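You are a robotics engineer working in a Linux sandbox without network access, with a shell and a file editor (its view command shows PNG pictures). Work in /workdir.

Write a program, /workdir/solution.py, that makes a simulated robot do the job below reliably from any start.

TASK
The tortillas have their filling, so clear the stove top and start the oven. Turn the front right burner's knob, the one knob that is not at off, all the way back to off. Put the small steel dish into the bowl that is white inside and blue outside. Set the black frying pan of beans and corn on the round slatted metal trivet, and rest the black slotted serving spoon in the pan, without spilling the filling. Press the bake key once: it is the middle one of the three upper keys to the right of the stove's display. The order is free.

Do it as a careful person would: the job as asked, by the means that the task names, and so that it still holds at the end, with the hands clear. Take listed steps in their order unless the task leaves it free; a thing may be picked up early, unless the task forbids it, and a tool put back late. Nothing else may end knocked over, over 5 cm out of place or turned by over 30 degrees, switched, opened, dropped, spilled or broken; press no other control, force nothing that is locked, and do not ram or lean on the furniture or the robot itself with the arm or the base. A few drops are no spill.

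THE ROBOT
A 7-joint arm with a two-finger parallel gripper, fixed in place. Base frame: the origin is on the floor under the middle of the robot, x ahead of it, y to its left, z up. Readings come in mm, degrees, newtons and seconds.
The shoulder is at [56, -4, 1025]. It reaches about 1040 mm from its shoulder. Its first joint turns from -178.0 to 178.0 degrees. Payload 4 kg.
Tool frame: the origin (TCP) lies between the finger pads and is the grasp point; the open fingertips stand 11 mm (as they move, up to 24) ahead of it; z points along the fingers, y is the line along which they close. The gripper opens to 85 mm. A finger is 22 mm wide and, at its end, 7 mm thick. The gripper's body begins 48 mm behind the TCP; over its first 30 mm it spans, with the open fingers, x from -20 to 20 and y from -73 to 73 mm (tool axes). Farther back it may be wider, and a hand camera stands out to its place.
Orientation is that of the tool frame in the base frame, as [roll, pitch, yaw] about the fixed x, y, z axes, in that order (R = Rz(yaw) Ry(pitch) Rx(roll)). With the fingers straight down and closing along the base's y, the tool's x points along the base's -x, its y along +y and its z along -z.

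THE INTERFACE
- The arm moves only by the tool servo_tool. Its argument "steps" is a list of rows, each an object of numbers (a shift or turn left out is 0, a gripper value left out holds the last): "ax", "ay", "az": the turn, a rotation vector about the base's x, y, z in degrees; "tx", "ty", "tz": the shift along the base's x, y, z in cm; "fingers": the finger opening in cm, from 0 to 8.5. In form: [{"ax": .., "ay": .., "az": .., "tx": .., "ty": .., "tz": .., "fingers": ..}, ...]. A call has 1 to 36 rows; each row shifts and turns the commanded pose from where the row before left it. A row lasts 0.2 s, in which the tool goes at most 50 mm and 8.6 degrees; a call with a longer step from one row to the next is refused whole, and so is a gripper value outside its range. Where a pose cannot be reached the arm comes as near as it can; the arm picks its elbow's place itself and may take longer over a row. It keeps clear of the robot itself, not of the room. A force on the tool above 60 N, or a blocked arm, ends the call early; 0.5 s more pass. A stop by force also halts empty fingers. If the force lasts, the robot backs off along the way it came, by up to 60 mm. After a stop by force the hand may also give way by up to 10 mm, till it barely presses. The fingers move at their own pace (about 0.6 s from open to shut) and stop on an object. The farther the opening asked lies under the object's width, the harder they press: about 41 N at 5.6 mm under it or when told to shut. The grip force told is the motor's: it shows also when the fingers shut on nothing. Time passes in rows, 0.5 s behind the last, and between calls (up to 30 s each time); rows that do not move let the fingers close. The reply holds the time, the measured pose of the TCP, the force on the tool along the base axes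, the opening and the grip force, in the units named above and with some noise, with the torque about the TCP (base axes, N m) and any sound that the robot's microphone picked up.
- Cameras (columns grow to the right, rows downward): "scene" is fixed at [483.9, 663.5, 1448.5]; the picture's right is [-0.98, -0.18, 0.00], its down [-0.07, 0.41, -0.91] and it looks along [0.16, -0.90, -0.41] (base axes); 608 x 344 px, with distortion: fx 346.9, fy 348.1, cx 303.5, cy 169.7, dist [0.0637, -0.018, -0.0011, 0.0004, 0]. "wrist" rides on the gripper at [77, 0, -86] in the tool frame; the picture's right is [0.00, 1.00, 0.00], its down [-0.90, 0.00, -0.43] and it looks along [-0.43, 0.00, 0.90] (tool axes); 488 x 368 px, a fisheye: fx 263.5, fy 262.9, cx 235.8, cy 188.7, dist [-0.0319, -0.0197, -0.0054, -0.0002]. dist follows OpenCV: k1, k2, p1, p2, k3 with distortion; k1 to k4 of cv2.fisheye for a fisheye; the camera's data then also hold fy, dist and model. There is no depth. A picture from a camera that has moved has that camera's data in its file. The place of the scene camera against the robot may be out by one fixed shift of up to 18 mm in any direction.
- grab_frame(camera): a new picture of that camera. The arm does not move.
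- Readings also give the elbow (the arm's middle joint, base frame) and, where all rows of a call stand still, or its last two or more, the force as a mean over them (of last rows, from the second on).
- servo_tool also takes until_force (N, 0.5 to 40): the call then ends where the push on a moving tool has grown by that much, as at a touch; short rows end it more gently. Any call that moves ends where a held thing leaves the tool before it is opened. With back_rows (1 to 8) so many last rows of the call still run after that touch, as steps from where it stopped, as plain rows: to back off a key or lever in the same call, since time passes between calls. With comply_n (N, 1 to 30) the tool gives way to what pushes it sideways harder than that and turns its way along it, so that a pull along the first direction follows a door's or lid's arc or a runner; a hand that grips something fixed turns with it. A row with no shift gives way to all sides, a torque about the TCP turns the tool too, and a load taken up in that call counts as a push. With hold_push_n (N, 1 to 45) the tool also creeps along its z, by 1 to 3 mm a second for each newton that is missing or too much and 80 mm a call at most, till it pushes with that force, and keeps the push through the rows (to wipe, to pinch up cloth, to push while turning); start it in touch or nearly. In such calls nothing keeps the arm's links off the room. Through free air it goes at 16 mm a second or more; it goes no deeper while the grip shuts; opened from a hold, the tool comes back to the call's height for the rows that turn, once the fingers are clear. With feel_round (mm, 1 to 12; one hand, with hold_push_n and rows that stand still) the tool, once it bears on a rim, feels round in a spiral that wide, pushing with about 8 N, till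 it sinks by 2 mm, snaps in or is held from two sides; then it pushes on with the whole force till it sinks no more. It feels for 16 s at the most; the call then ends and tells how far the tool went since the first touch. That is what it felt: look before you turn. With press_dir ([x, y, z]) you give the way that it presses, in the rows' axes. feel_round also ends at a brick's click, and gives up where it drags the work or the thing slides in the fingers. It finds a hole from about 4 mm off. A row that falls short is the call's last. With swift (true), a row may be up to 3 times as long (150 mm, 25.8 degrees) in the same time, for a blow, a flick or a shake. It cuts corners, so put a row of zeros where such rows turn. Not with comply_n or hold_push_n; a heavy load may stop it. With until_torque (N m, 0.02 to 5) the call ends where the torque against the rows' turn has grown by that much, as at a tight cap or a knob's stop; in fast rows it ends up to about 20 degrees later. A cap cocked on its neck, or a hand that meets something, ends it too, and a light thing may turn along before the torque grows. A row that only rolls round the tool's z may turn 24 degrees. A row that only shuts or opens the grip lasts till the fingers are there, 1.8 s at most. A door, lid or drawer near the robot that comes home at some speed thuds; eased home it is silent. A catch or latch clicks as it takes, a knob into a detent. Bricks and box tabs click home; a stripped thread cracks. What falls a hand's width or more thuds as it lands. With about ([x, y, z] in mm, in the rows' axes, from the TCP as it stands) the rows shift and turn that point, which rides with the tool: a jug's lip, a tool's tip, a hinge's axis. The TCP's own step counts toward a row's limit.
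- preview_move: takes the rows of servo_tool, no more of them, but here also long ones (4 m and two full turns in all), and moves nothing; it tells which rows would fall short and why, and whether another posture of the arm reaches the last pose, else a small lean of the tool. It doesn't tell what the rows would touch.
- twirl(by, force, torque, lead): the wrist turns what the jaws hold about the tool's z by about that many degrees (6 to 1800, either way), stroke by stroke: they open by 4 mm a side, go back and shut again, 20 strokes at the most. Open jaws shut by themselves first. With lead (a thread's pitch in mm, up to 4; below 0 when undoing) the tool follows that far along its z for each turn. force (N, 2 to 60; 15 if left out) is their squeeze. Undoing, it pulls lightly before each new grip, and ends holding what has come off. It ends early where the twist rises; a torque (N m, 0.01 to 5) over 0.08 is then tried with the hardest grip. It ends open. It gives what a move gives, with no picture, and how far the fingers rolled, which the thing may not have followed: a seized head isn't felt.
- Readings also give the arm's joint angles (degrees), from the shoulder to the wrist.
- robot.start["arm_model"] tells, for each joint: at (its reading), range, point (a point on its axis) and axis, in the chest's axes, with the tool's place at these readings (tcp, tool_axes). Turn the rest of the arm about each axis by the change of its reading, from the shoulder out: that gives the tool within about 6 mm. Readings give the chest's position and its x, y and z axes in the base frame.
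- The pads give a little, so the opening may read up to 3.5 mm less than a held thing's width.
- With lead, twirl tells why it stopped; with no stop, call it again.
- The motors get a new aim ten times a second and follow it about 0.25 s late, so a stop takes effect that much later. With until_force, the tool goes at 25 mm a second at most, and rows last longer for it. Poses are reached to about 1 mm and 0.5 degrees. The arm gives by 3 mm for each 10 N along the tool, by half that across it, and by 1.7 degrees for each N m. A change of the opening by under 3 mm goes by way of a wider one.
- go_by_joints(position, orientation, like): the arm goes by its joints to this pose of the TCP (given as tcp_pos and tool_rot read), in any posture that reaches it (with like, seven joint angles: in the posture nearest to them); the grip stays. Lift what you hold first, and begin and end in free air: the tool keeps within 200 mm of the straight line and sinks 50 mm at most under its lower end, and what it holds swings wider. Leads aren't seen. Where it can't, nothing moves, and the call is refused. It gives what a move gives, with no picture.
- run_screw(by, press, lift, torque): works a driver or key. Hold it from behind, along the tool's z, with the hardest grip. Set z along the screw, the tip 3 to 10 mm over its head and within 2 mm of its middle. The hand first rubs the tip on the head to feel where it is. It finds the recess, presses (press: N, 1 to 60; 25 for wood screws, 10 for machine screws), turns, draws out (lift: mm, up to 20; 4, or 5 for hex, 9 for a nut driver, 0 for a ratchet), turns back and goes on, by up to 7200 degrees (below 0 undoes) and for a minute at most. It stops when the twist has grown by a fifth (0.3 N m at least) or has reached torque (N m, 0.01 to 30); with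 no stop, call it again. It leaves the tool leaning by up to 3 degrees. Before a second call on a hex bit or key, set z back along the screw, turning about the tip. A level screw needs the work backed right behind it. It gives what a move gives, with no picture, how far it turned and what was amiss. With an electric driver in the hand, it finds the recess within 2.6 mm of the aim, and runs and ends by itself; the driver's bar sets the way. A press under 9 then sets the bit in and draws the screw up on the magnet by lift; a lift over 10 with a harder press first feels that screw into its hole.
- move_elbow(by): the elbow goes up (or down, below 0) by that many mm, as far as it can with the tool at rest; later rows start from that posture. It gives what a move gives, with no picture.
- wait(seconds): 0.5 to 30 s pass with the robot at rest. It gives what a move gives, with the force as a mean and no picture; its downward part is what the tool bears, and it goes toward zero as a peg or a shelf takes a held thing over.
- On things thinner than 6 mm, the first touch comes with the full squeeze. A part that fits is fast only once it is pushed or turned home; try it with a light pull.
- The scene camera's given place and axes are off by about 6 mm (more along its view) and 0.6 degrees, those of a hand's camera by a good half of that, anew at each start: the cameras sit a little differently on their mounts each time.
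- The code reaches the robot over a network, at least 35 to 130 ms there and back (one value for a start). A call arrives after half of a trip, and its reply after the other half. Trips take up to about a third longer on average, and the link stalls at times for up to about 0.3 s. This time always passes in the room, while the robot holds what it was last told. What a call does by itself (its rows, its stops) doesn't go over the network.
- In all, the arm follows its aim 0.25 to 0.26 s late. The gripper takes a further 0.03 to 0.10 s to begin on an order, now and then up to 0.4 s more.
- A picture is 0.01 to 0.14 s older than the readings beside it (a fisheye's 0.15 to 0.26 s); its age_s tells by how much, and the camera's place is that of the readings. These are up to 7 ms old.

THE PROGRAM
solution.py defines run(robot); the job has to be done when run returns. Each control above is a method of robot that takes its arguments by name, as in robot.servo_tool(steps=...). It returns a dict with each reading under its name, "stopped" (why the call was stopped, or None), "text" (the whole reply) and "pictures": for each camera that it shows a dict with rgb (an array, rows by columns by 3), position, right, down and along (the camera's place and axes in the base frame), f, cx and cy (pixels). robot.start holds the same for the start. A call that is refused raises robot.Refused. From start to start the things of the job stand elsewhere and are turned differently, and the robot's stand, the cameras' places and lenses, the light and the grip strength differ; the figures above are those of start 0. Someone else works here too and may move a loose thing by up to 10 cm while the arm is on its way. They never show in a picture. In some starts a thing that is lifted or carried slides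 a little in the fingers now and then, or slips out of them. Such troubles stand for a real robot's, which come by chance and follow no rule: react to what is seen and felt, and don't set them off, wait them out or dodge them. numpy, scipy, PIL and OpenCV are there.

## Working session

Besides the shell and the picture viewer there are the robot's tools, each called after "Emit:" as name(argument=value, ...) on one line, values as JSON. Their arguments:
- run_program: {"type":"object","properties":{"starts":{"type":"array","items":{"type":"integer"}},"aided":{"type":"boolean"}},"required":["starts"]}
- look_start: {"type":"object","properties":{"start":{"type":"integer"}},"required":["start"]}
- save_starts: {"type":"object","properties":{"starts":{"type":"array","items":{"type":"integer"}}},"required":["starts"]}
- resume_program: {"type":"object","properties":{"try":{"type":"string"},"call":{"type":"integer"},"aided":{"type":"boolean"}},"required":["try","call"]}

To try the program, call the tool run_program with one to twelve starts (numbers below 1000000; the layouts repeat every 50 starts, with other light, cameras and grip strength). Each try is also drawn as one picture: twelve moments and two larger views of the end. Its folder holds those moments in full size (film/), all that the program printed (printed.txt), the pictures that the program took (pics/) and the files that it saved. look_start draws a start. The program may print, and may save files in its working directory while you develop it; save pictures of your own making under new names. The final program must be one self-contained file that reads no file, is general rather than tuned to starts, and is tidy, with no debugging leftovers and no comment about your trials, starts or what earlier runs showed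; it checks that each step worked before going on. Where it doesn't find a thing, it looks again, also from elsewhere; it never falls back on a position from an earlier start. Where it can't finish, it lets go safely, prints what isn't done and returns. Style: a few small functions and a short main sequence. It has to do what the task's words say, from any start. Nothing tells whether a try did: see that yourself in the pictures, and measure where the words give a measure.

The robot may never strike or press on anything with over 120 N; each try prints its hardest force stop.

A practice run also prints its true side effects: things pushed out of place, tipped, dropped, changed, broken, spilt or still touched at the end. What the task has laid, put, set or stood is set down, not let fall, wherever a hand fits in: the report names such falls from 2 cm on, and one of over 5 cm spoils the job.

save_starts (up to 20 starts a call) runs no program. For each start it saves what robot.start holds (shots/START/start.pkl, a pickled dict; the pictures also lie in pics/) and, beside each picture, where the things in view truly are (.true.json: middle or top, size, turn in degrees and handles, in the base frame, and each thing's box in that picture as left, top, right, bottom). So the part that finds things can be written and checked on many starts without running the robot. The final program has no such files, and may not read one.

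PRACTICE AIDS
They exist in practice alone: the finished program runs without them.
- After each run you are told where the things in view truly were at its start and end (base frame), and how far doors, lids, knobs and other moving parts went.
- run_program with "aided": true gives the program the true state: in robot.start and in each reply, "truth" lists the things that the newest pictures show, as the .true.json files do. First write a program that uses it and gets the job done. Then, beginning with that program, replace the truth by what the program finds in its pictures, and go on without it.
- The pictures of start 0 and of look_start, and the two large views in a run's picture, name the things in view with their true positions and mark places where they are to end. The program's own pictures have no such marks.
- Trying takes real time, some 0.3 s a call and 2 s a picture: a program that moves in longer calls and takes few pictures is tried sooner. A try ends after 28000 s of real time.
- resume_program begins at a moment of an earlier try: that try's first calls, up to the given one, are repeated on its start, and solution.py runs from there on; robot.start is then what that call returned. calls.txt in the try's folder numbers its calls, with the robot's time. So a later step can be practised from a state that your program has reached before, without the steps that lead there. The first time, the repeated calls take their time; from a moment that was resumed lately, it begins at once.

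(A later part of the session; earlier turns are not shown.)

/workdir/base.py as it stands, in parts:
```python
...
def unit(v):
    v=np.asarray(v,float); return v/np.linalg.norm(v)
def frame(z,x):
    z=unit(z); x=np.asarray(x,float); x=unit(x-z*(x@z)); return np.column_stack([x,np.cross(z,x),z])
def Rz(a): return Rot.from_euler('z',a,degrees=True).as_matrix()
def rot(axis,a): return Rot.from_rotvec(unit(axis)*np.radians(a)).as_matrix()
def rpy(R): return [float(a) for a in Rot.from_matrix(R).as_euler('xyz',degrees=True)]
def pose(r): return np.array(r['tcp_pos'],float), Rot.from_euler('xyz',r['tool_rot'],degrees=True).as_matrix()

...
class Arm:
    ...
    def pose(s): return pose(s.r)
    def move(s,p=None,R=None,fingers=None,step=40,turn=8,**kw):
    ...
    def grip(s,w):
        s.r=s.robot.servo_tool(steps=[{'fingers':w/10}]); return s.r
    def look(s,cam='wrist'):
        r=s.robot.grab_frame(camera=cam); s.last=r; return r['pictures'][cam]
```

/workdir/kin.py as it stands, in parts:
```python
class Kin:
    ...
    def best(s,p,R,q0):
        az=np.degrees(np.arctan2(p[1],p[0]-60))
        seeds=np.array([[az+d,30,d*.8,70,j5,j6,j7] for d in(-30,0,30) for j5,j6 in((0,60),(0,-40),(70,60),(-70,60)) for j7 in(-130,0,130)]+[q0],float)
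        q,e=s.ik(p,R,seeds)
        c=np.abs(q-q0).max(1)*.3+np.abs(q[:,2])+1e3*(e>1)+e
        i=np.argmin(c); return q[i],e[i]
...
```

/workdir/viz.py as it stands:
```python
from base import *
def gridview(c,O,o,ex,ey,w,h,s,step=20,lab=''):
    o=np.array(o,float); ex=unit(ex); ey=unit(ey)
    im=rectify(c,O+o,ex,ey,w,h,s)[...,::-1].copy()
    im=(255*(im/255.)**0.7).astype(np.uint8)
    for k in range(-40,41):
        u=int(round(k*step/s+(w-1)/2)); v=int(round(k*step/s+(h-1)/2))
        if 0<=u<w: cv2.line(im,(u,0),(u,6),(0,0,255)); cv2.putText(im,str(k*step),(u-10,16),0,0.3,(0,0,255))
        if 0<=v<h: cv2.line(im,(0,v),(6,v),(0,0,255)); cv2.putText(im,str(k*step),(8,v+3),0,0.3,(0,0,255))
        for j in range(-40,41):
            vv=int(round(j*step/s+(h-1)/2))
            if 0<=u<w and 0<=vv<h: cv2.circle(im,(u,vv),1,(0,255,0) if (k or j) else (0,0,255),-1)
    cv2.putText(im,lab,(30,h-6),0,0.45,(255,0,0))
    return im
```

View /tmp/a.png

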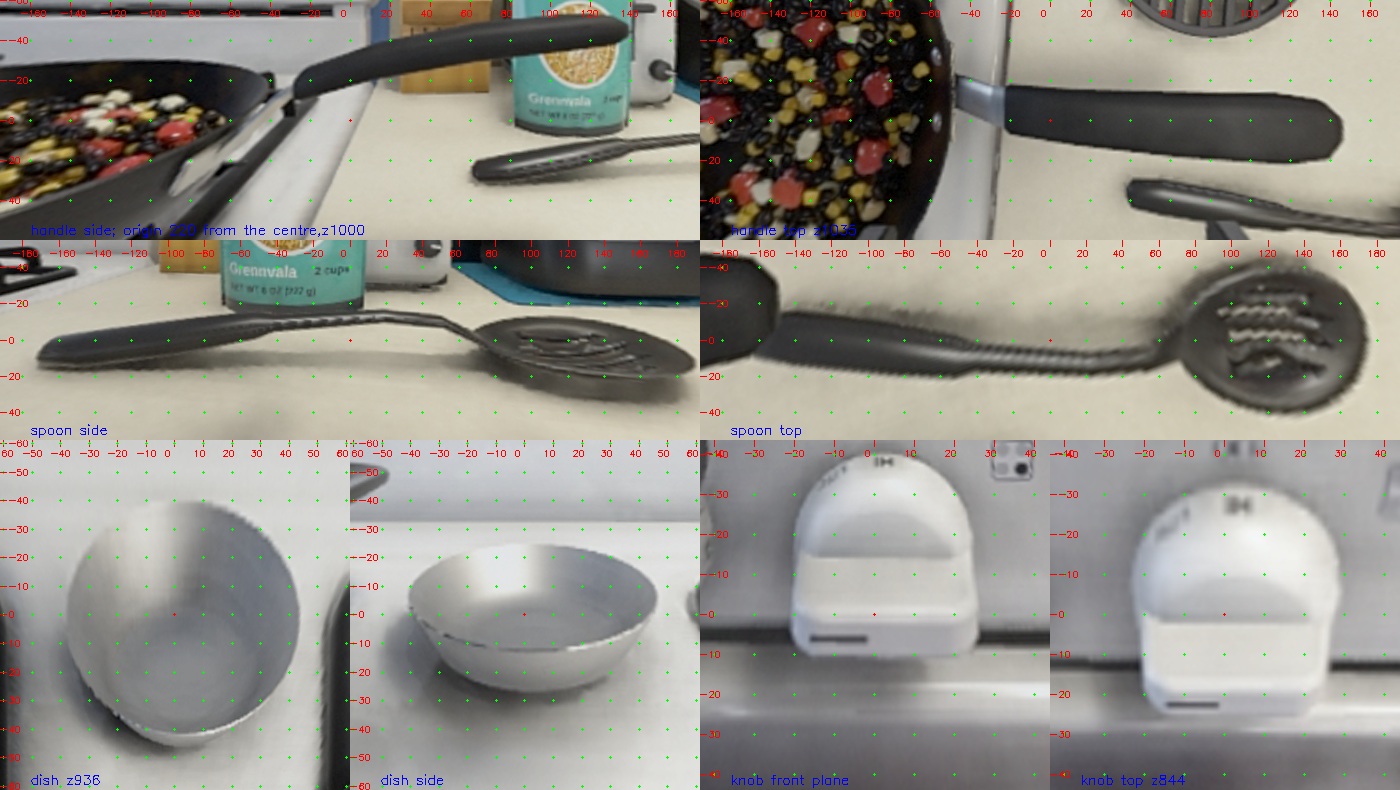

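```bash
cd /workdir
cat > xcommon.py <<'E'
import pickle
np.set_printoptions(suppress=True,linewidth=200,precision=1)
def tool(tilt,az=0,roll=0): return Rz(az)@rot([0,1,0],-tilt)@frame([0,0,-1],[-1,0,0])@Rz(roll)
class X(Arm):
    def __init__(s,robot,O):
        super().__init__(robot); s.O=np.array(O,float); s.out=[]
        s.kin=Kin(robot.start) if 'arm_model' in robot.start else None
    def say(s,n):
        r=s.r; print(n,np.round(r['tcp_pos']-s.O,1),r['tool_rot'],'F',r['force'],r['moment'],'w',r['gripper_width'],r['grasp_force'],r['stopped'] or '',[(k,r[k]) for k in r if 'reach' in k or 'sound' in k or 'hear' in k] or '')
    def shot(s,n,cam='wrist',thing=None):
        c=s.look(cam); s.out.append((n,c,s.r['tcp_pos'],s.r['tool_rot'],s.r['gripper_width'],s.last.get('truth')))
        pickle.dump(s.out,open('out.pkl','wb'))
        for t in s.last.get('truth') or []:
            if thing and thing in t['name']: print('  ',n,{k:(np.array(v)-s.O if k=='centre' else v) for k,v in t.items() if k in('centre','tilt','yaw','foot_top_z','now')})
    def go(s,p,R):
        q,e=s.kin.best(s.O+p,R,np.array(s.r['joint angles']))
        s.r=s.robot.go_by_joints(position=[float(v) for v in s.O+p],orientation=rpy(R),like=[float(v) for v in q])
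    def to(s,p,R=None,**kw): return s.move(s.O+p,R,**kw)
    def by(s,d,**kw): return s.move(s.pose()[0]+d,**kw)
    def rest(s,n,t=0.6): s.r=s.robot.wait(seconds=t); s.say(n)
E
cat > explore3.py <<'E'
def run(robot):
    A=X(robot,[371,95,0])
    C=np.array([180,54,0.]); h=unit([-26,-269,0]); az=np.degrees(np.arctan2(-h[1],-h[0]))
    R=tool(0,az); p=C+h*212+[0,0,1030]
    A.go(p+[0,0,100],R); A.to(p,R,fingers=60); A.rest('around'); A.grip(0); A.rest('gripped')
    for i in range(5):
        A.by([0,0,8]); A.rest('lift'); A.shot('A',thing='pan')
    A.shot('A','scene')
    A.to(p,R,step=5); A.grip(60); A.to(p+[0,0,100]); A.shot('A',thing='pan')
    R=tool(55,az); p=C+h*215+[0,0,1026]
    A.to(p+[0,0,80],R); A.to(p+[0,0,25]);  A.to(p,R,until_force=3); A.rest('around'); A.grip(0); A.rest('gripped')
    for i in range(6):
        A.by([0,0,8]); A.rest('lift'); A.shot('B',thing='pan')
    A.shot('B','scene')
    A.to(p,R,step=5); A.grip(60); A.to(p+[0,0,100])
E
cat base.py kin.py xcommon.py explore3.py > solution.py
```

```text
(no output)
```

Emit:
run_program(starts=[2], aided=true)

```text
start 2: the program ran to its end; ended at 63 s after 53 calls; force stops 0; side effects: none; picture: runs/006_start2/film.png
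truly, at the start (base frame, mm): front right burner knob middle [371.0, 95.0, 838.0], turned to 90.0 degrees (shut 0.0, open 180.0); small steel dish middle [839.0, 344.0, 924.0], turned -30.0 degrees; leftover bowl top [373.0, -718.0, 923.0], turned 131.0 degrees; frying pan middle [551.0, 50.0, 999.0], turned -90.0 degrees; trivet middle [406.0, -190.0, 924.0], turned -180.0 degrees; black slotted spoon middle [630.0, -315.0, 930.0], turned -90.0 degrees; bake key middle [960.0, 285.0, 1144.0], slid to -0.0 (shut 0.0, open 2.0); back right burner knob middle [371.0, 174.0, 838.0], turned to 0.0 degrees (shut 0.0, open 180.0)
truly, at the end (base frame, mm): front right burner knob middle [371.0, 95.0, 838.0], turned to 90.0 degrees (shut 0.0, open 180.0); small steel dish middle [839.0, 344.0, 924.0], turned -30.0 degrees; frying pan middle [551.0, 47.0, 999.0], turned -89.0 degrees; trivet middle [406.0, -190.0, 924.0], turned -180.0 degrees; black slotted spoon middle [630.0, -315.0, 930.0], turned -90.0 degrees; bake key middle [960.0, 285.0, 1144.0], slid to -0.0 (shut 0.0, open 2.0); open bag of shredded cheese middle [736.0, -262.0, 1010.0], turned -92.0 degrees; right grate middle [665.0, 153.0, 927.0], turned -90.0 degrees; back right burner cap middle [782.0, 153.0, 930.0], turned -90.0 degrees; back right burner knob middle [371.0, 174.0, 838.0], turned to 0.0 degrees (shut 0.0, open 180.0); top drawer middle [498.0, -290.0, 778.0], slid to 0.0 (shut 0.0, open 475.0); slotted wooden block middle [935.0, -135.0, 1008.0], turned -90.0 degrees
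truly, parts that move: front right burner knob turns from 0 (shut) to 180 (open) degrees: 90 at the start, 90 to 90 on the way, 90 at the end; bake key slides from 0 (shut) to 2 (open) mm: -0 at the start, -0 to -0 on the way, -0 at the end; back right burner knob turns from 0 (shut) to 180 (open) degrees: 0 at the start, 0 to 0 on the way, 0 at the end; top drawer slides from 0 (shut) to 475 (open) mm: 0 at the start, 0 to 0 on the way, 0 at the end; browning dial turns from 0 (shut) to 240 (open) degrees: 100 at the start, 100 to 100 on the way, 100 at the end
5.0, 1059.0]}
lift [ 160.  -156.1 1043.2] [179.7, -0.2, -95.6] F [0.4, 3.3, -8.7] [0.01, 0.07, 0.01] w 27.2 27.7  
   A {'centre': array([ 180.,  -45., 1007.]), 'yaw': -90.0, 'tilt': 2, 'foot_top_z': [943.0, 1071.0]}
lift [ 160.  -156.  1051.2] [179.7, -0.2, -95.7] F [0.3, 1.9, -7.4] [0.02, 0.08, 0.04] w 27.2 27.7  
   A {'centre': array([ 180.,  -46., 1012.]), 'yaw': -90.0, 'tilt': 4, 'foot_top_z': [941.0, 1083.0]}
lift [ 159.5 -156.7 1061.7] [179.8, -0.2, -95.7] F [0.0, 2.3, -8.1] [0.01, 0.1, -0.02] w 27.2 27.5  
   A {'centre': array([ 180.,  -48., 1019.]), 'yaw': -90.0, 'tilt': 6, 'foot_top_z': [939.0, 1099.0]}
lift [ 159.6 -156.4 1069.9] [179.7, -0.2, -95.7] F [0.6, 1.1, -8.3] [-0.01, 0.07, 0.0] w 27.2 27.5  
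   A {'centre': array([ 180.,  -48., 1024.]), 'yaw': -90.0, 'tilt': 7, 'foot_top_z': [937.0, 1111.0]}
   A {'centre': array([180., -48., 999.]), 'yaw': -90.0, 'tilt': 0, 'foot_top_z': [946.0, 1052.0]}
stopped: stopped in row 1: the force on the tool changed by as much as was asked; the commanded pose now lies on the row's line, as far along as the tool got
around [ 159.7 -160.3 1049.9] [179.8, 53.9, -95.3] F [0.4, 1.2, 3.5] [-0.41, 0.05, -0.01] w 60.0 0.1  
gripped [ 160.  -161.2 1049.4] [-179.8, 54.4, -94.8] F [-0.2, 0.7, 3.8] [-0.42, 0.03, -0.01] w 0.1 22.7  
lift [ 160.3 -159.  1057.3] [-179.8, 54.4, -95.2] F [-0.3, 1.4, 3.2] [-0.37, 0.07, 0.02] w 0.1 22.4  
   B {'centre': array([ 178.,  -51., 1000.]), 'yaw': -89.0, 'tilt': 4, 'foot_top_z': [924.0, 1075.0]}
lift [ 160.1 -159.6 1065.5] [180.0, 54.3, -95.1] F [-0.1, 1.8, 4.2] [-0.37, 0.05, 0.02] w 0.1 22.3  
   B {'centre': array([ 179.,  -50., 1000.]), 'yaw': -89.0, 'tilt': 2, 'foot_top_z': [935.0, 1064.0]}
lift [ 160.4 -158.6 1072.9] [-180.0, 54.4, -95.1] F [0.4, 2.6, 3.2] [-0.31, 0.02, 0.03] w 0.1 22.3  
   B {'centre': array([180., -48., 999.]), 'yaw': -90.0, 'tilt': 0, 'foot_top_z': [945.0, 1054.0]}
lift [ 159.5 -160.4 1080.4] [179.9, 54.9, -95.4] F [0.2, -0.5, 0.7] [0.02, 0.0, -0.01] w 0.1 22.4  
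   B {'centre': array([180., -48., 999.]), 'yaw': -90.0, 'tilt': 0, 'foot_top_z': [946.0, 1052.0]}
lift [ 160.3 -160.7 1088.5] [179.9, 54.9, -95.4] F [0.0, -0.6, 0.1] [0.01, 0.02, 0.01] w 0.1 22.3  
   B {'centre': array([180., -48., 999.]), 'yaw': -90.0, 'tilt': 0, 'foot_top_z': [946.0, 1052.0]}
lift [ 160.  -160.9 1096.6] [179.9, 54.9, -95.4] F [-0.2, -0.6, -0.2] [-0.01, 0.01, -0.01] w 0.1 23.2  
   B {'centre': array([180., -48., 999.]), 'yaw': -90.0, 'tilt': 0, 'foot_top_z': [946.0, 1052.0]}
```

```bash
cd /workdir; head -4 runs/006_start2/printed.txt
cat > explore3.py <<'E'
def run(robot):
    A=X(robot,[371,95,0])
    C=np.array([180,54,0.]); h=unit([-26,-269,0]); az=np.degrees(np.arctan2(-h[1],-h[0]))
    R=tool(45,az,180); p=C+h*216+[0,0,1033]
    A.go(p+[0,0,100],R); A.shot('B0'); A.to(p+[0,0,25],fingers=60);  A.to(p,R,until_force=3); A.rest('around'); A.shot('B1'); A.grip(0); A.rest('gripped')
    for i in range(9):
        A.move(None,tool(45+3*(i+1),az,180)); A.by([0,0,1]); A.rest('turn'); A.shot('B',thing='pan')
        if abs(A.r['moment'][0])>1.0: break
    for i in range(4):
        A.move(A.pose()[0]+[0,0,5],rot(np.cross([0,0,1],h),2)@A.pose()[1]); A.rest('lift'); A.shot('B',thing='pan')
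    A.shot('B','scene')
    A.to(p,R,step=5,turn=2); A.grip(60); A.to(p+[0,0,100])
E
cat base.py kin.py xcommon.py explore3.py > solution.py
```

```text
around [ 160.  -156.8 1030.5] [179.9, -0.2, -95.7] F [0.2, -0.1, 0.2] [0.04, 0.02, -0.02] w 60.8 0.0  
gripped [ 159.9 -156.7 1030.5] [179.9, -0.2, -95.7] F [-0.5, -0.1, 0.4] [-0.04, 0.08, 0.02] w 27.2 28.3  
lift [ 160.1 -156.  1034.7] [179.7, -0.2, -95.7] F [0.2, 2.1, -7.5] [0.03, 0.09, 0.0] w 27.2 28.0  
   A {'centre': array([ 180.,  -44., 1002.]), 'yaw': -90.0, 'tilt': 1, 'foot_top_z': [945.0, 1059.0]}
```

Emit:
run_program(starts=[2], aided=true)

```text
start 2: the program ran to its end; ended at 32 s after 32 calls; force stops 0; side effects: none; picture: runs/007_start2/film.png
truly, at the start (base frame, mm): front right burner knob middle [371.0, 95.0, 838.0], turned to 90.0 degrees (shut 0.0, open 180.0); small steel dish middle [839.0, 344.0, 924.0], turned -30.0 degrees; leftover bowl top [373.0, -718.0, 923.0], turned 131.0 degrees; frying pan middle [551.0, 50.0, 999.0], turned -90.0 degrees; trivet middle [406.0, -190.0, 924.0], turned -180.0 degrees; black slotted spoon middle [630.0, -315.0, 930.0], turned -90.0 degrees; bake key middle [960.0, 285.0, 1144.0], slid to -0.0 (shut 0.0, open 2.0); back right burner knob middle [371.0, 174.0, 838.0], turned to 0.0 degrees (shut 0.0, open 180.0)
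truly, at the end (base frame, mm): front right burner knob middle [371.0, 95.0, 838.0], turned to 90.0 degrees (shut 0.0, open 180.0); small steel dish middle [839.0, 344.0, 924.0], turned -30.0 degrees; frying pan middle [551.0, 45.0, 999.0], turned -75.0 degrees; trivet middle [406.0, -190.0, 924.0], turned -180.0 degrees; black slotted spoon middle [630.0, -315.0, 930.0], turned -90.0 degrees; bake key middle [960.0, 285.0, 1144.0], slid to -0.0 (shut 0.0, open 2.0); open bag of shredded cheese middle [736.0, -262.0, 1010.0], turned -92.0 degrees; right grate middle [665.0, 153.0, 927.0], turned -90.0 degrees; back right burner cap middle [782.0, 153.0, 930.0], turned -90.0 degrees; back right burner knob middle [371.0, 174.0, 838.0], turned to 0.0 degrees (shut 0.0, open 180.0); top drawer middle [498.0, -290.0, 778.0], slid to 0.0 (shut 0.0, open 475.0); slotted wooden block middle [935.0, -135.0, 1008.0], turned -90.0 degrees; browning dial middle [779.0, -388.0, 964.0], turned to 100.0 degrees (shut 0.0, open 240.0)
truly, parts that move: front right burner knob turns from 0 (shut) to 180 (open) degrees: 90 at the start, 90 to 90 on the way, 90 at the end; bake key slides from 0 (shut) to 2 (open) mm: -0 at the start, -0 to -0 on the way, -0 at the end; back right burner knob turns from 0 (shut) to 180 (open) degrees: 0 at the start, 0 to 0 on the way, 0 at the end; top drawer slides from 0 (shut) to 475 (open) mm: 0 at the start, 0 to 0 on the way, 0 at the end; browning dial turns from 0 (shut) to 240 (open) degrees: 100 at the start, 100 to 100 on the way, 100 at the end
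around [ 160.1 -160.6 1033.3] [-179.8, -44.9, 84.0] F [0.1, 0.7, -0.4] [-0.06, 0.02, -0.02] w 60.4 0.1  
gripped [ 160.1 -160.6 1033.2] [-179.6, -44.9, 84.0] F [-0.2, 0.3, -0.6] [0.06, 0.03, 0.04] w 27.3 27.8  
turn [ 160.6 -161.1 1033.3] [179.9, -47.6, 84.7] F [-2.4, -1.4, -4.3] [-0.13, 0.08, 0.13] w 27.3 27.6  
   B {'centre': array([181., -45., 999.]), 'yaw': -90.0, 'tilt': 0, 'foot_top_z': [946.0, 1052.0]}
turn [ 160.3 -161.  1033.4] [-179.7, -48.2, 84.2] F [-1.6, 0.2, -7.0] [-1.84, 0.26, 0.16] w 27.3 28.2  
   B {'centre': array([181., -45., 999.]), 'yaw': -90.0, 'tilt': 0, 'foot_top_z': [946.0, 1052.0]}
lift [ 160.6 -160.8 1037.6] [180.0, -49.9, 84.3] F [-0.5, 0.9, -14.2] [-1.97, 0.25, 0.0] w 27.3 27.8  
   B {'centre': array([ 181.,  -45., 1000.]), 'yaw': -90.0, 'tilt': 0, 'foot_top_z': [946.0, 1054.0]}
stopped: stopped in row 1: the held thing left the tool; the commanded pose is now the measured one
lift [ 160.5 -162.5 1051.4] [179.0, -56.5, 85.0] F [-0.1, 1.0, 0.3] [-0.03, 0.0, 0.01] w 0.1 22.7  
   B {'centre': array([180., -47., 999.]), 'yaw': -90.0, 'tilt': 0, 'foot_top_z': [946.0, 1052.0]}
stopped: stopped in row 1: the held thing left the tool; the commanded pose is now the measured one
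lift [ 160.5 -162.5 1051.5] [179.0, -56.5, 85.0] F [0.5, -1.5, 0.6] [0.02, -0.01, 0.0] w 0.1 22.5  
   B {'centre': array([180., -47., 999.]), 'yaw': -90.0, 'tilt': 0, 'foot_top_z': [946.0, 1052.0]}
lift [ 160.3 -162.6 1056.6] [178.8, -58.4, 85.2] F [0.3, -0.1, -0.6] [-0.01, -0.01, 0.01] w 0.1 22.1  
   B {'centre': array([180., -47., 999.]), 'yaw': -90.0, 'tilt': 0, 'foot_top_z': [946.0, 1052.0]}
```

```bash
cd /workdir
cat > explore4.py <<'E'
def run(robot):
    A=X(robot,[371,-105,0])
    C=np.array([180,54,0.]); h=unit([-26,-269,0]); u=np.array([0,0,1.]); n=np.cross(u,h)
    def H(a): a=np.radians(a); return frame(n,-h*np.sin(a)+u*np.cos(a))
    p=C+h*255+n*8+[0,0,1033]
    A.go(p-n*70+[0,0,120],tool(60,-5,180)); A.to(p-n*60,H(65)); A.shot('h0'); print(A.r['joint angles'])
    A.to(p,H(65),until_force=4); A.rest('around'); A.shot('h1')
    for a in (45,40,37,34,31,28,25):
        A.to(p,H(a),turn=3); A.rest(a)
        if abs(A.r['moment'][0])>2.5: break
    A.shot('h2',thing='pan')
    for i in range(4):
        A.by([0,0,6]); A.rest('lift'); A.shot('h3',thing='pan')
    A.shot('h3','scene')
    A.to(p,H(37),step=4,turn=2); A.to(p,H(65)); A.to(p-n*60)
E
cat base.py kin.py xcommon.py explore4.py > solution.py
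```

```text
(no output)
```

Emit:
run_program(starts=[0], aided=true)

```text
start 0: the program ran to its end; ended at 44 s after 33 calls; force stops 0; side effects: none; picture: runs/008_start0/film.png
truly, at the start (base frame, mm): front right burner knob middle [371.0, -105.0, 838.0], turned to 90.0 degrees (shut 0.0, open 180.0); small steel dish middle [768.0, 145.0, 924.0], turned -164.0 degrees; frying pan middle [551.0, -150.0, 999.0], turned -90.0 degrees; trivet middle [377.0, -551.0, 924.0], turned 31.0 degrees; black slotted spoon middle [630.0, -515.0, 930.0], turned -90.0 degrees; bake key middle [960.0, 85.0, 1144.0], slid to -0.0 (shut 0.0, open 2.0)
truly, at the end (base frame, mm): front right burner knob middle [371.0, -105.0, 838.0], turned to 90.0 degrees (shut 0.0, open 180.0); small steel dish middle [768.0, 145.0, 924.0], turned -164.0 degrees; frying pan middle [550.0, -149.0, 999.0], turned -90.0 degrees; trivet middle [377.0, -551.0, 924.0], turned 31.0 degrees; black slotted spoon middle [630.0, -515.0, 930.0], turned -90.0 degrees; bake key middle [960.0, 85.0, 1144.0], slid to -0.0 (shut 0.0, open 2.0); open bag of shredded cheese middle [736.0, -462.0, 1010.0], turned -92.0 degrees; top drawer middle [497.0, -490.0, 778.0], slid to 0.0 (shut 0.0, open 475.0); right grate middle [664.0, -47.0, 927.0], turned -90.0 degrees; back right burner knob middle [371.0, -26.0, 838.0], turned to 0.0 degrees (shut 0.0, open 180.0); back right burner cap middle [782.0, -47.0, 930.0], turned -90.0 degrees; purple knitted towel middle [324.0, -74.0, 695.0]
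truly, parts that move: front right burner knob turns from 0 (shut) to 180 (open) degrees: 90 at the start, 90 to 90 on the way, 90 at the end; bake key slides from 0 (shut) to 2 (open) mm: -0 at the start, -0 to -0 on the way, -0 at the end; top drawer slides from 0 (shut) to 475 (open) mm: 0 at the start, 0 to 0 on the way, 0 at the end; back right burner knob turns from 0 (shut) to 180 (open) degrees: 0 at the start, 0 to 0 on the way, 0 at the end; second drawer slides from 0 (shut) to 475 (open) mm: 0 at the start, 0 to 0 on the way, 0 at the end; toaster lever slides from 0 (shut) to 58 (open) mm: -0 at the start, -0 to -0 on the way, -0 at the end
[-67.5, 39.8, 1.4, 136.3, 63.1, -89.0, 61.2]
around [ 164.5 -200.6 1032.5] [90.1, -25.1, 84.5] F [0.1, -0.5, -0.2] [0.02, 0.02, 0.03] w 85.4 0.0  
45 [ 162.  -200.6 1033.4] [89.9, -45.0, 84.2] F [-0.1, 0.3, -0.2] [-0.02, -0.01, 0.02] w 85.4 0.1  
40 [ 163.3 -200.7 1032.8] [89.9, -49.7, 84.7] F [-0.4, 0.7, -0.3] [0.0, -0.02, -0.01] w 85.4 0.0  
37 [ 163.4 -201.2 1030.9] [90.3, -52.7, 84.3] F [-1.0, -3.0, -5.2] [-0.2, -0.02, 0.07] w 85.4 0.5  
34 [ 163.7 -199.9 1033.2] [89.7, -53.3, 85.0] F [0.3, -2.5, -10.8] [-1.76, 0.09, 0.13] w 85.7 1.1  
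31 [ 163.1 -201.8 1026. ] [92.4, -56.4, 82.1] F [0.3, 0.3, -15.7] [-3.45, 0.2, -0.02] w 85.7 1.3  
   h2 {'centre': array([ 180.,  -44., 1002.]), 'yaw': -90.0, 'tilt': 2, 'foot_top_z': [937.0, 1066.0]}
lift [ 162.6 -202.1 1027.8] [93.1, -56.2, 81.4] F [-0.7, 0.1, -15.3] [-3.44, 0.22, -0.02] w 85.7 0.4  
   h3 {'centre': array([ 180.,  -44., 1003.]), 'yaw': -90.0, 'tilt': 2, 'foot_top_z': [939.0, 1067.0]}
lift [ 163.4 -201.4 1032.9] [93.4, -56.2, 81.1] F [0.2, -0.7, -15.7] [-3.42, 0.18, 0.05] w 85.7 1.2  
   h3 {'centre': array([ 181.,  -44., 1008.]), 'yaw': -90.0, 'tilt': 2, 'foot_top_z': [943.0, 1073.0]}
lift [ 163.2 -201.3 1040. ] [93.4, -56.2, 81.1] F [-0.4, -0.5, -15.5] [-3.44, 0.23, -0.01] w 85.7 0.5  
   h3 {'centre': array([ 181.,  -43., 1015.]), 'yaw': -90.0, 'tilt': 2, 'foot_top_z': [950.0, 1080.0]}
lift [ 163.5 -202.  1046.2] [93.1, -56.2, 81.3] F [0.2, 0.6, -15.6] [-3.43, 0.2, 0.03] w 85.7 0.9  
   h3 {'centre': array([ 181.,  -44., 1021.]), 'yaw': -90.0, 'tilt': 2, 'foot_top_z': [957.0, 1086.0]}
```

```bash
cd /workdir
python3 - <<'E'
import pickle,cv2,numpy as np
o=pickle.load(open('runs/008_start0/out.pkl','rb'))
ims=[o[i][1]['rgb'][...,::-1] for i in (0,1,-2)]
s=cv2.resize(o[-1][1]['rgb'][60:300,240:560,::-1],(488,368),interpolation=cv2.INTER_CUBIC)
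cv2.imwrite('/tmp/a.png',np.vstack([np.hstack(ims[:2]),np.hstack([ims[2],s])]))
E
head -c 1500 runs/008_start0/calls.txt
```

```text
1 10.2 s go_by_joints
2 13.4 s servo_tool
3 13.5 s grab_frame
4 16.6 s servo_tool
5 17.8 s wait
6 18.0 s grab_frame
7 20.0 s servo_tool
8 21.3 s wait
9 22.3 s servo_tool
10 23.5 s wait
11 24.6 s servo_tool
12 25.8 s wait
13 26.9 s servo_tool
14 28.1 s wait
15 29.1 s servo_tool
16 30.4 s wait
17 30.5 s grab_frame
18 31.4 s servo_tool
19 32.6 s wait
20 32.8 s grab_frame
21 33.6 s servo_tool
22 34.9 s wait
23 35.0 s grab_frame
24 35.9 s servo_tool
25 37.1 s wait
26 37.2 s grab_frame
27 38.1 s servo_tool
28 39.4 s wait
29 39.5 s grab_frame
30 39.8 s grab_frame
31 41.3 s servo_tool
32 42.9 s servo_tool
33 44.0 s servo_tool
```

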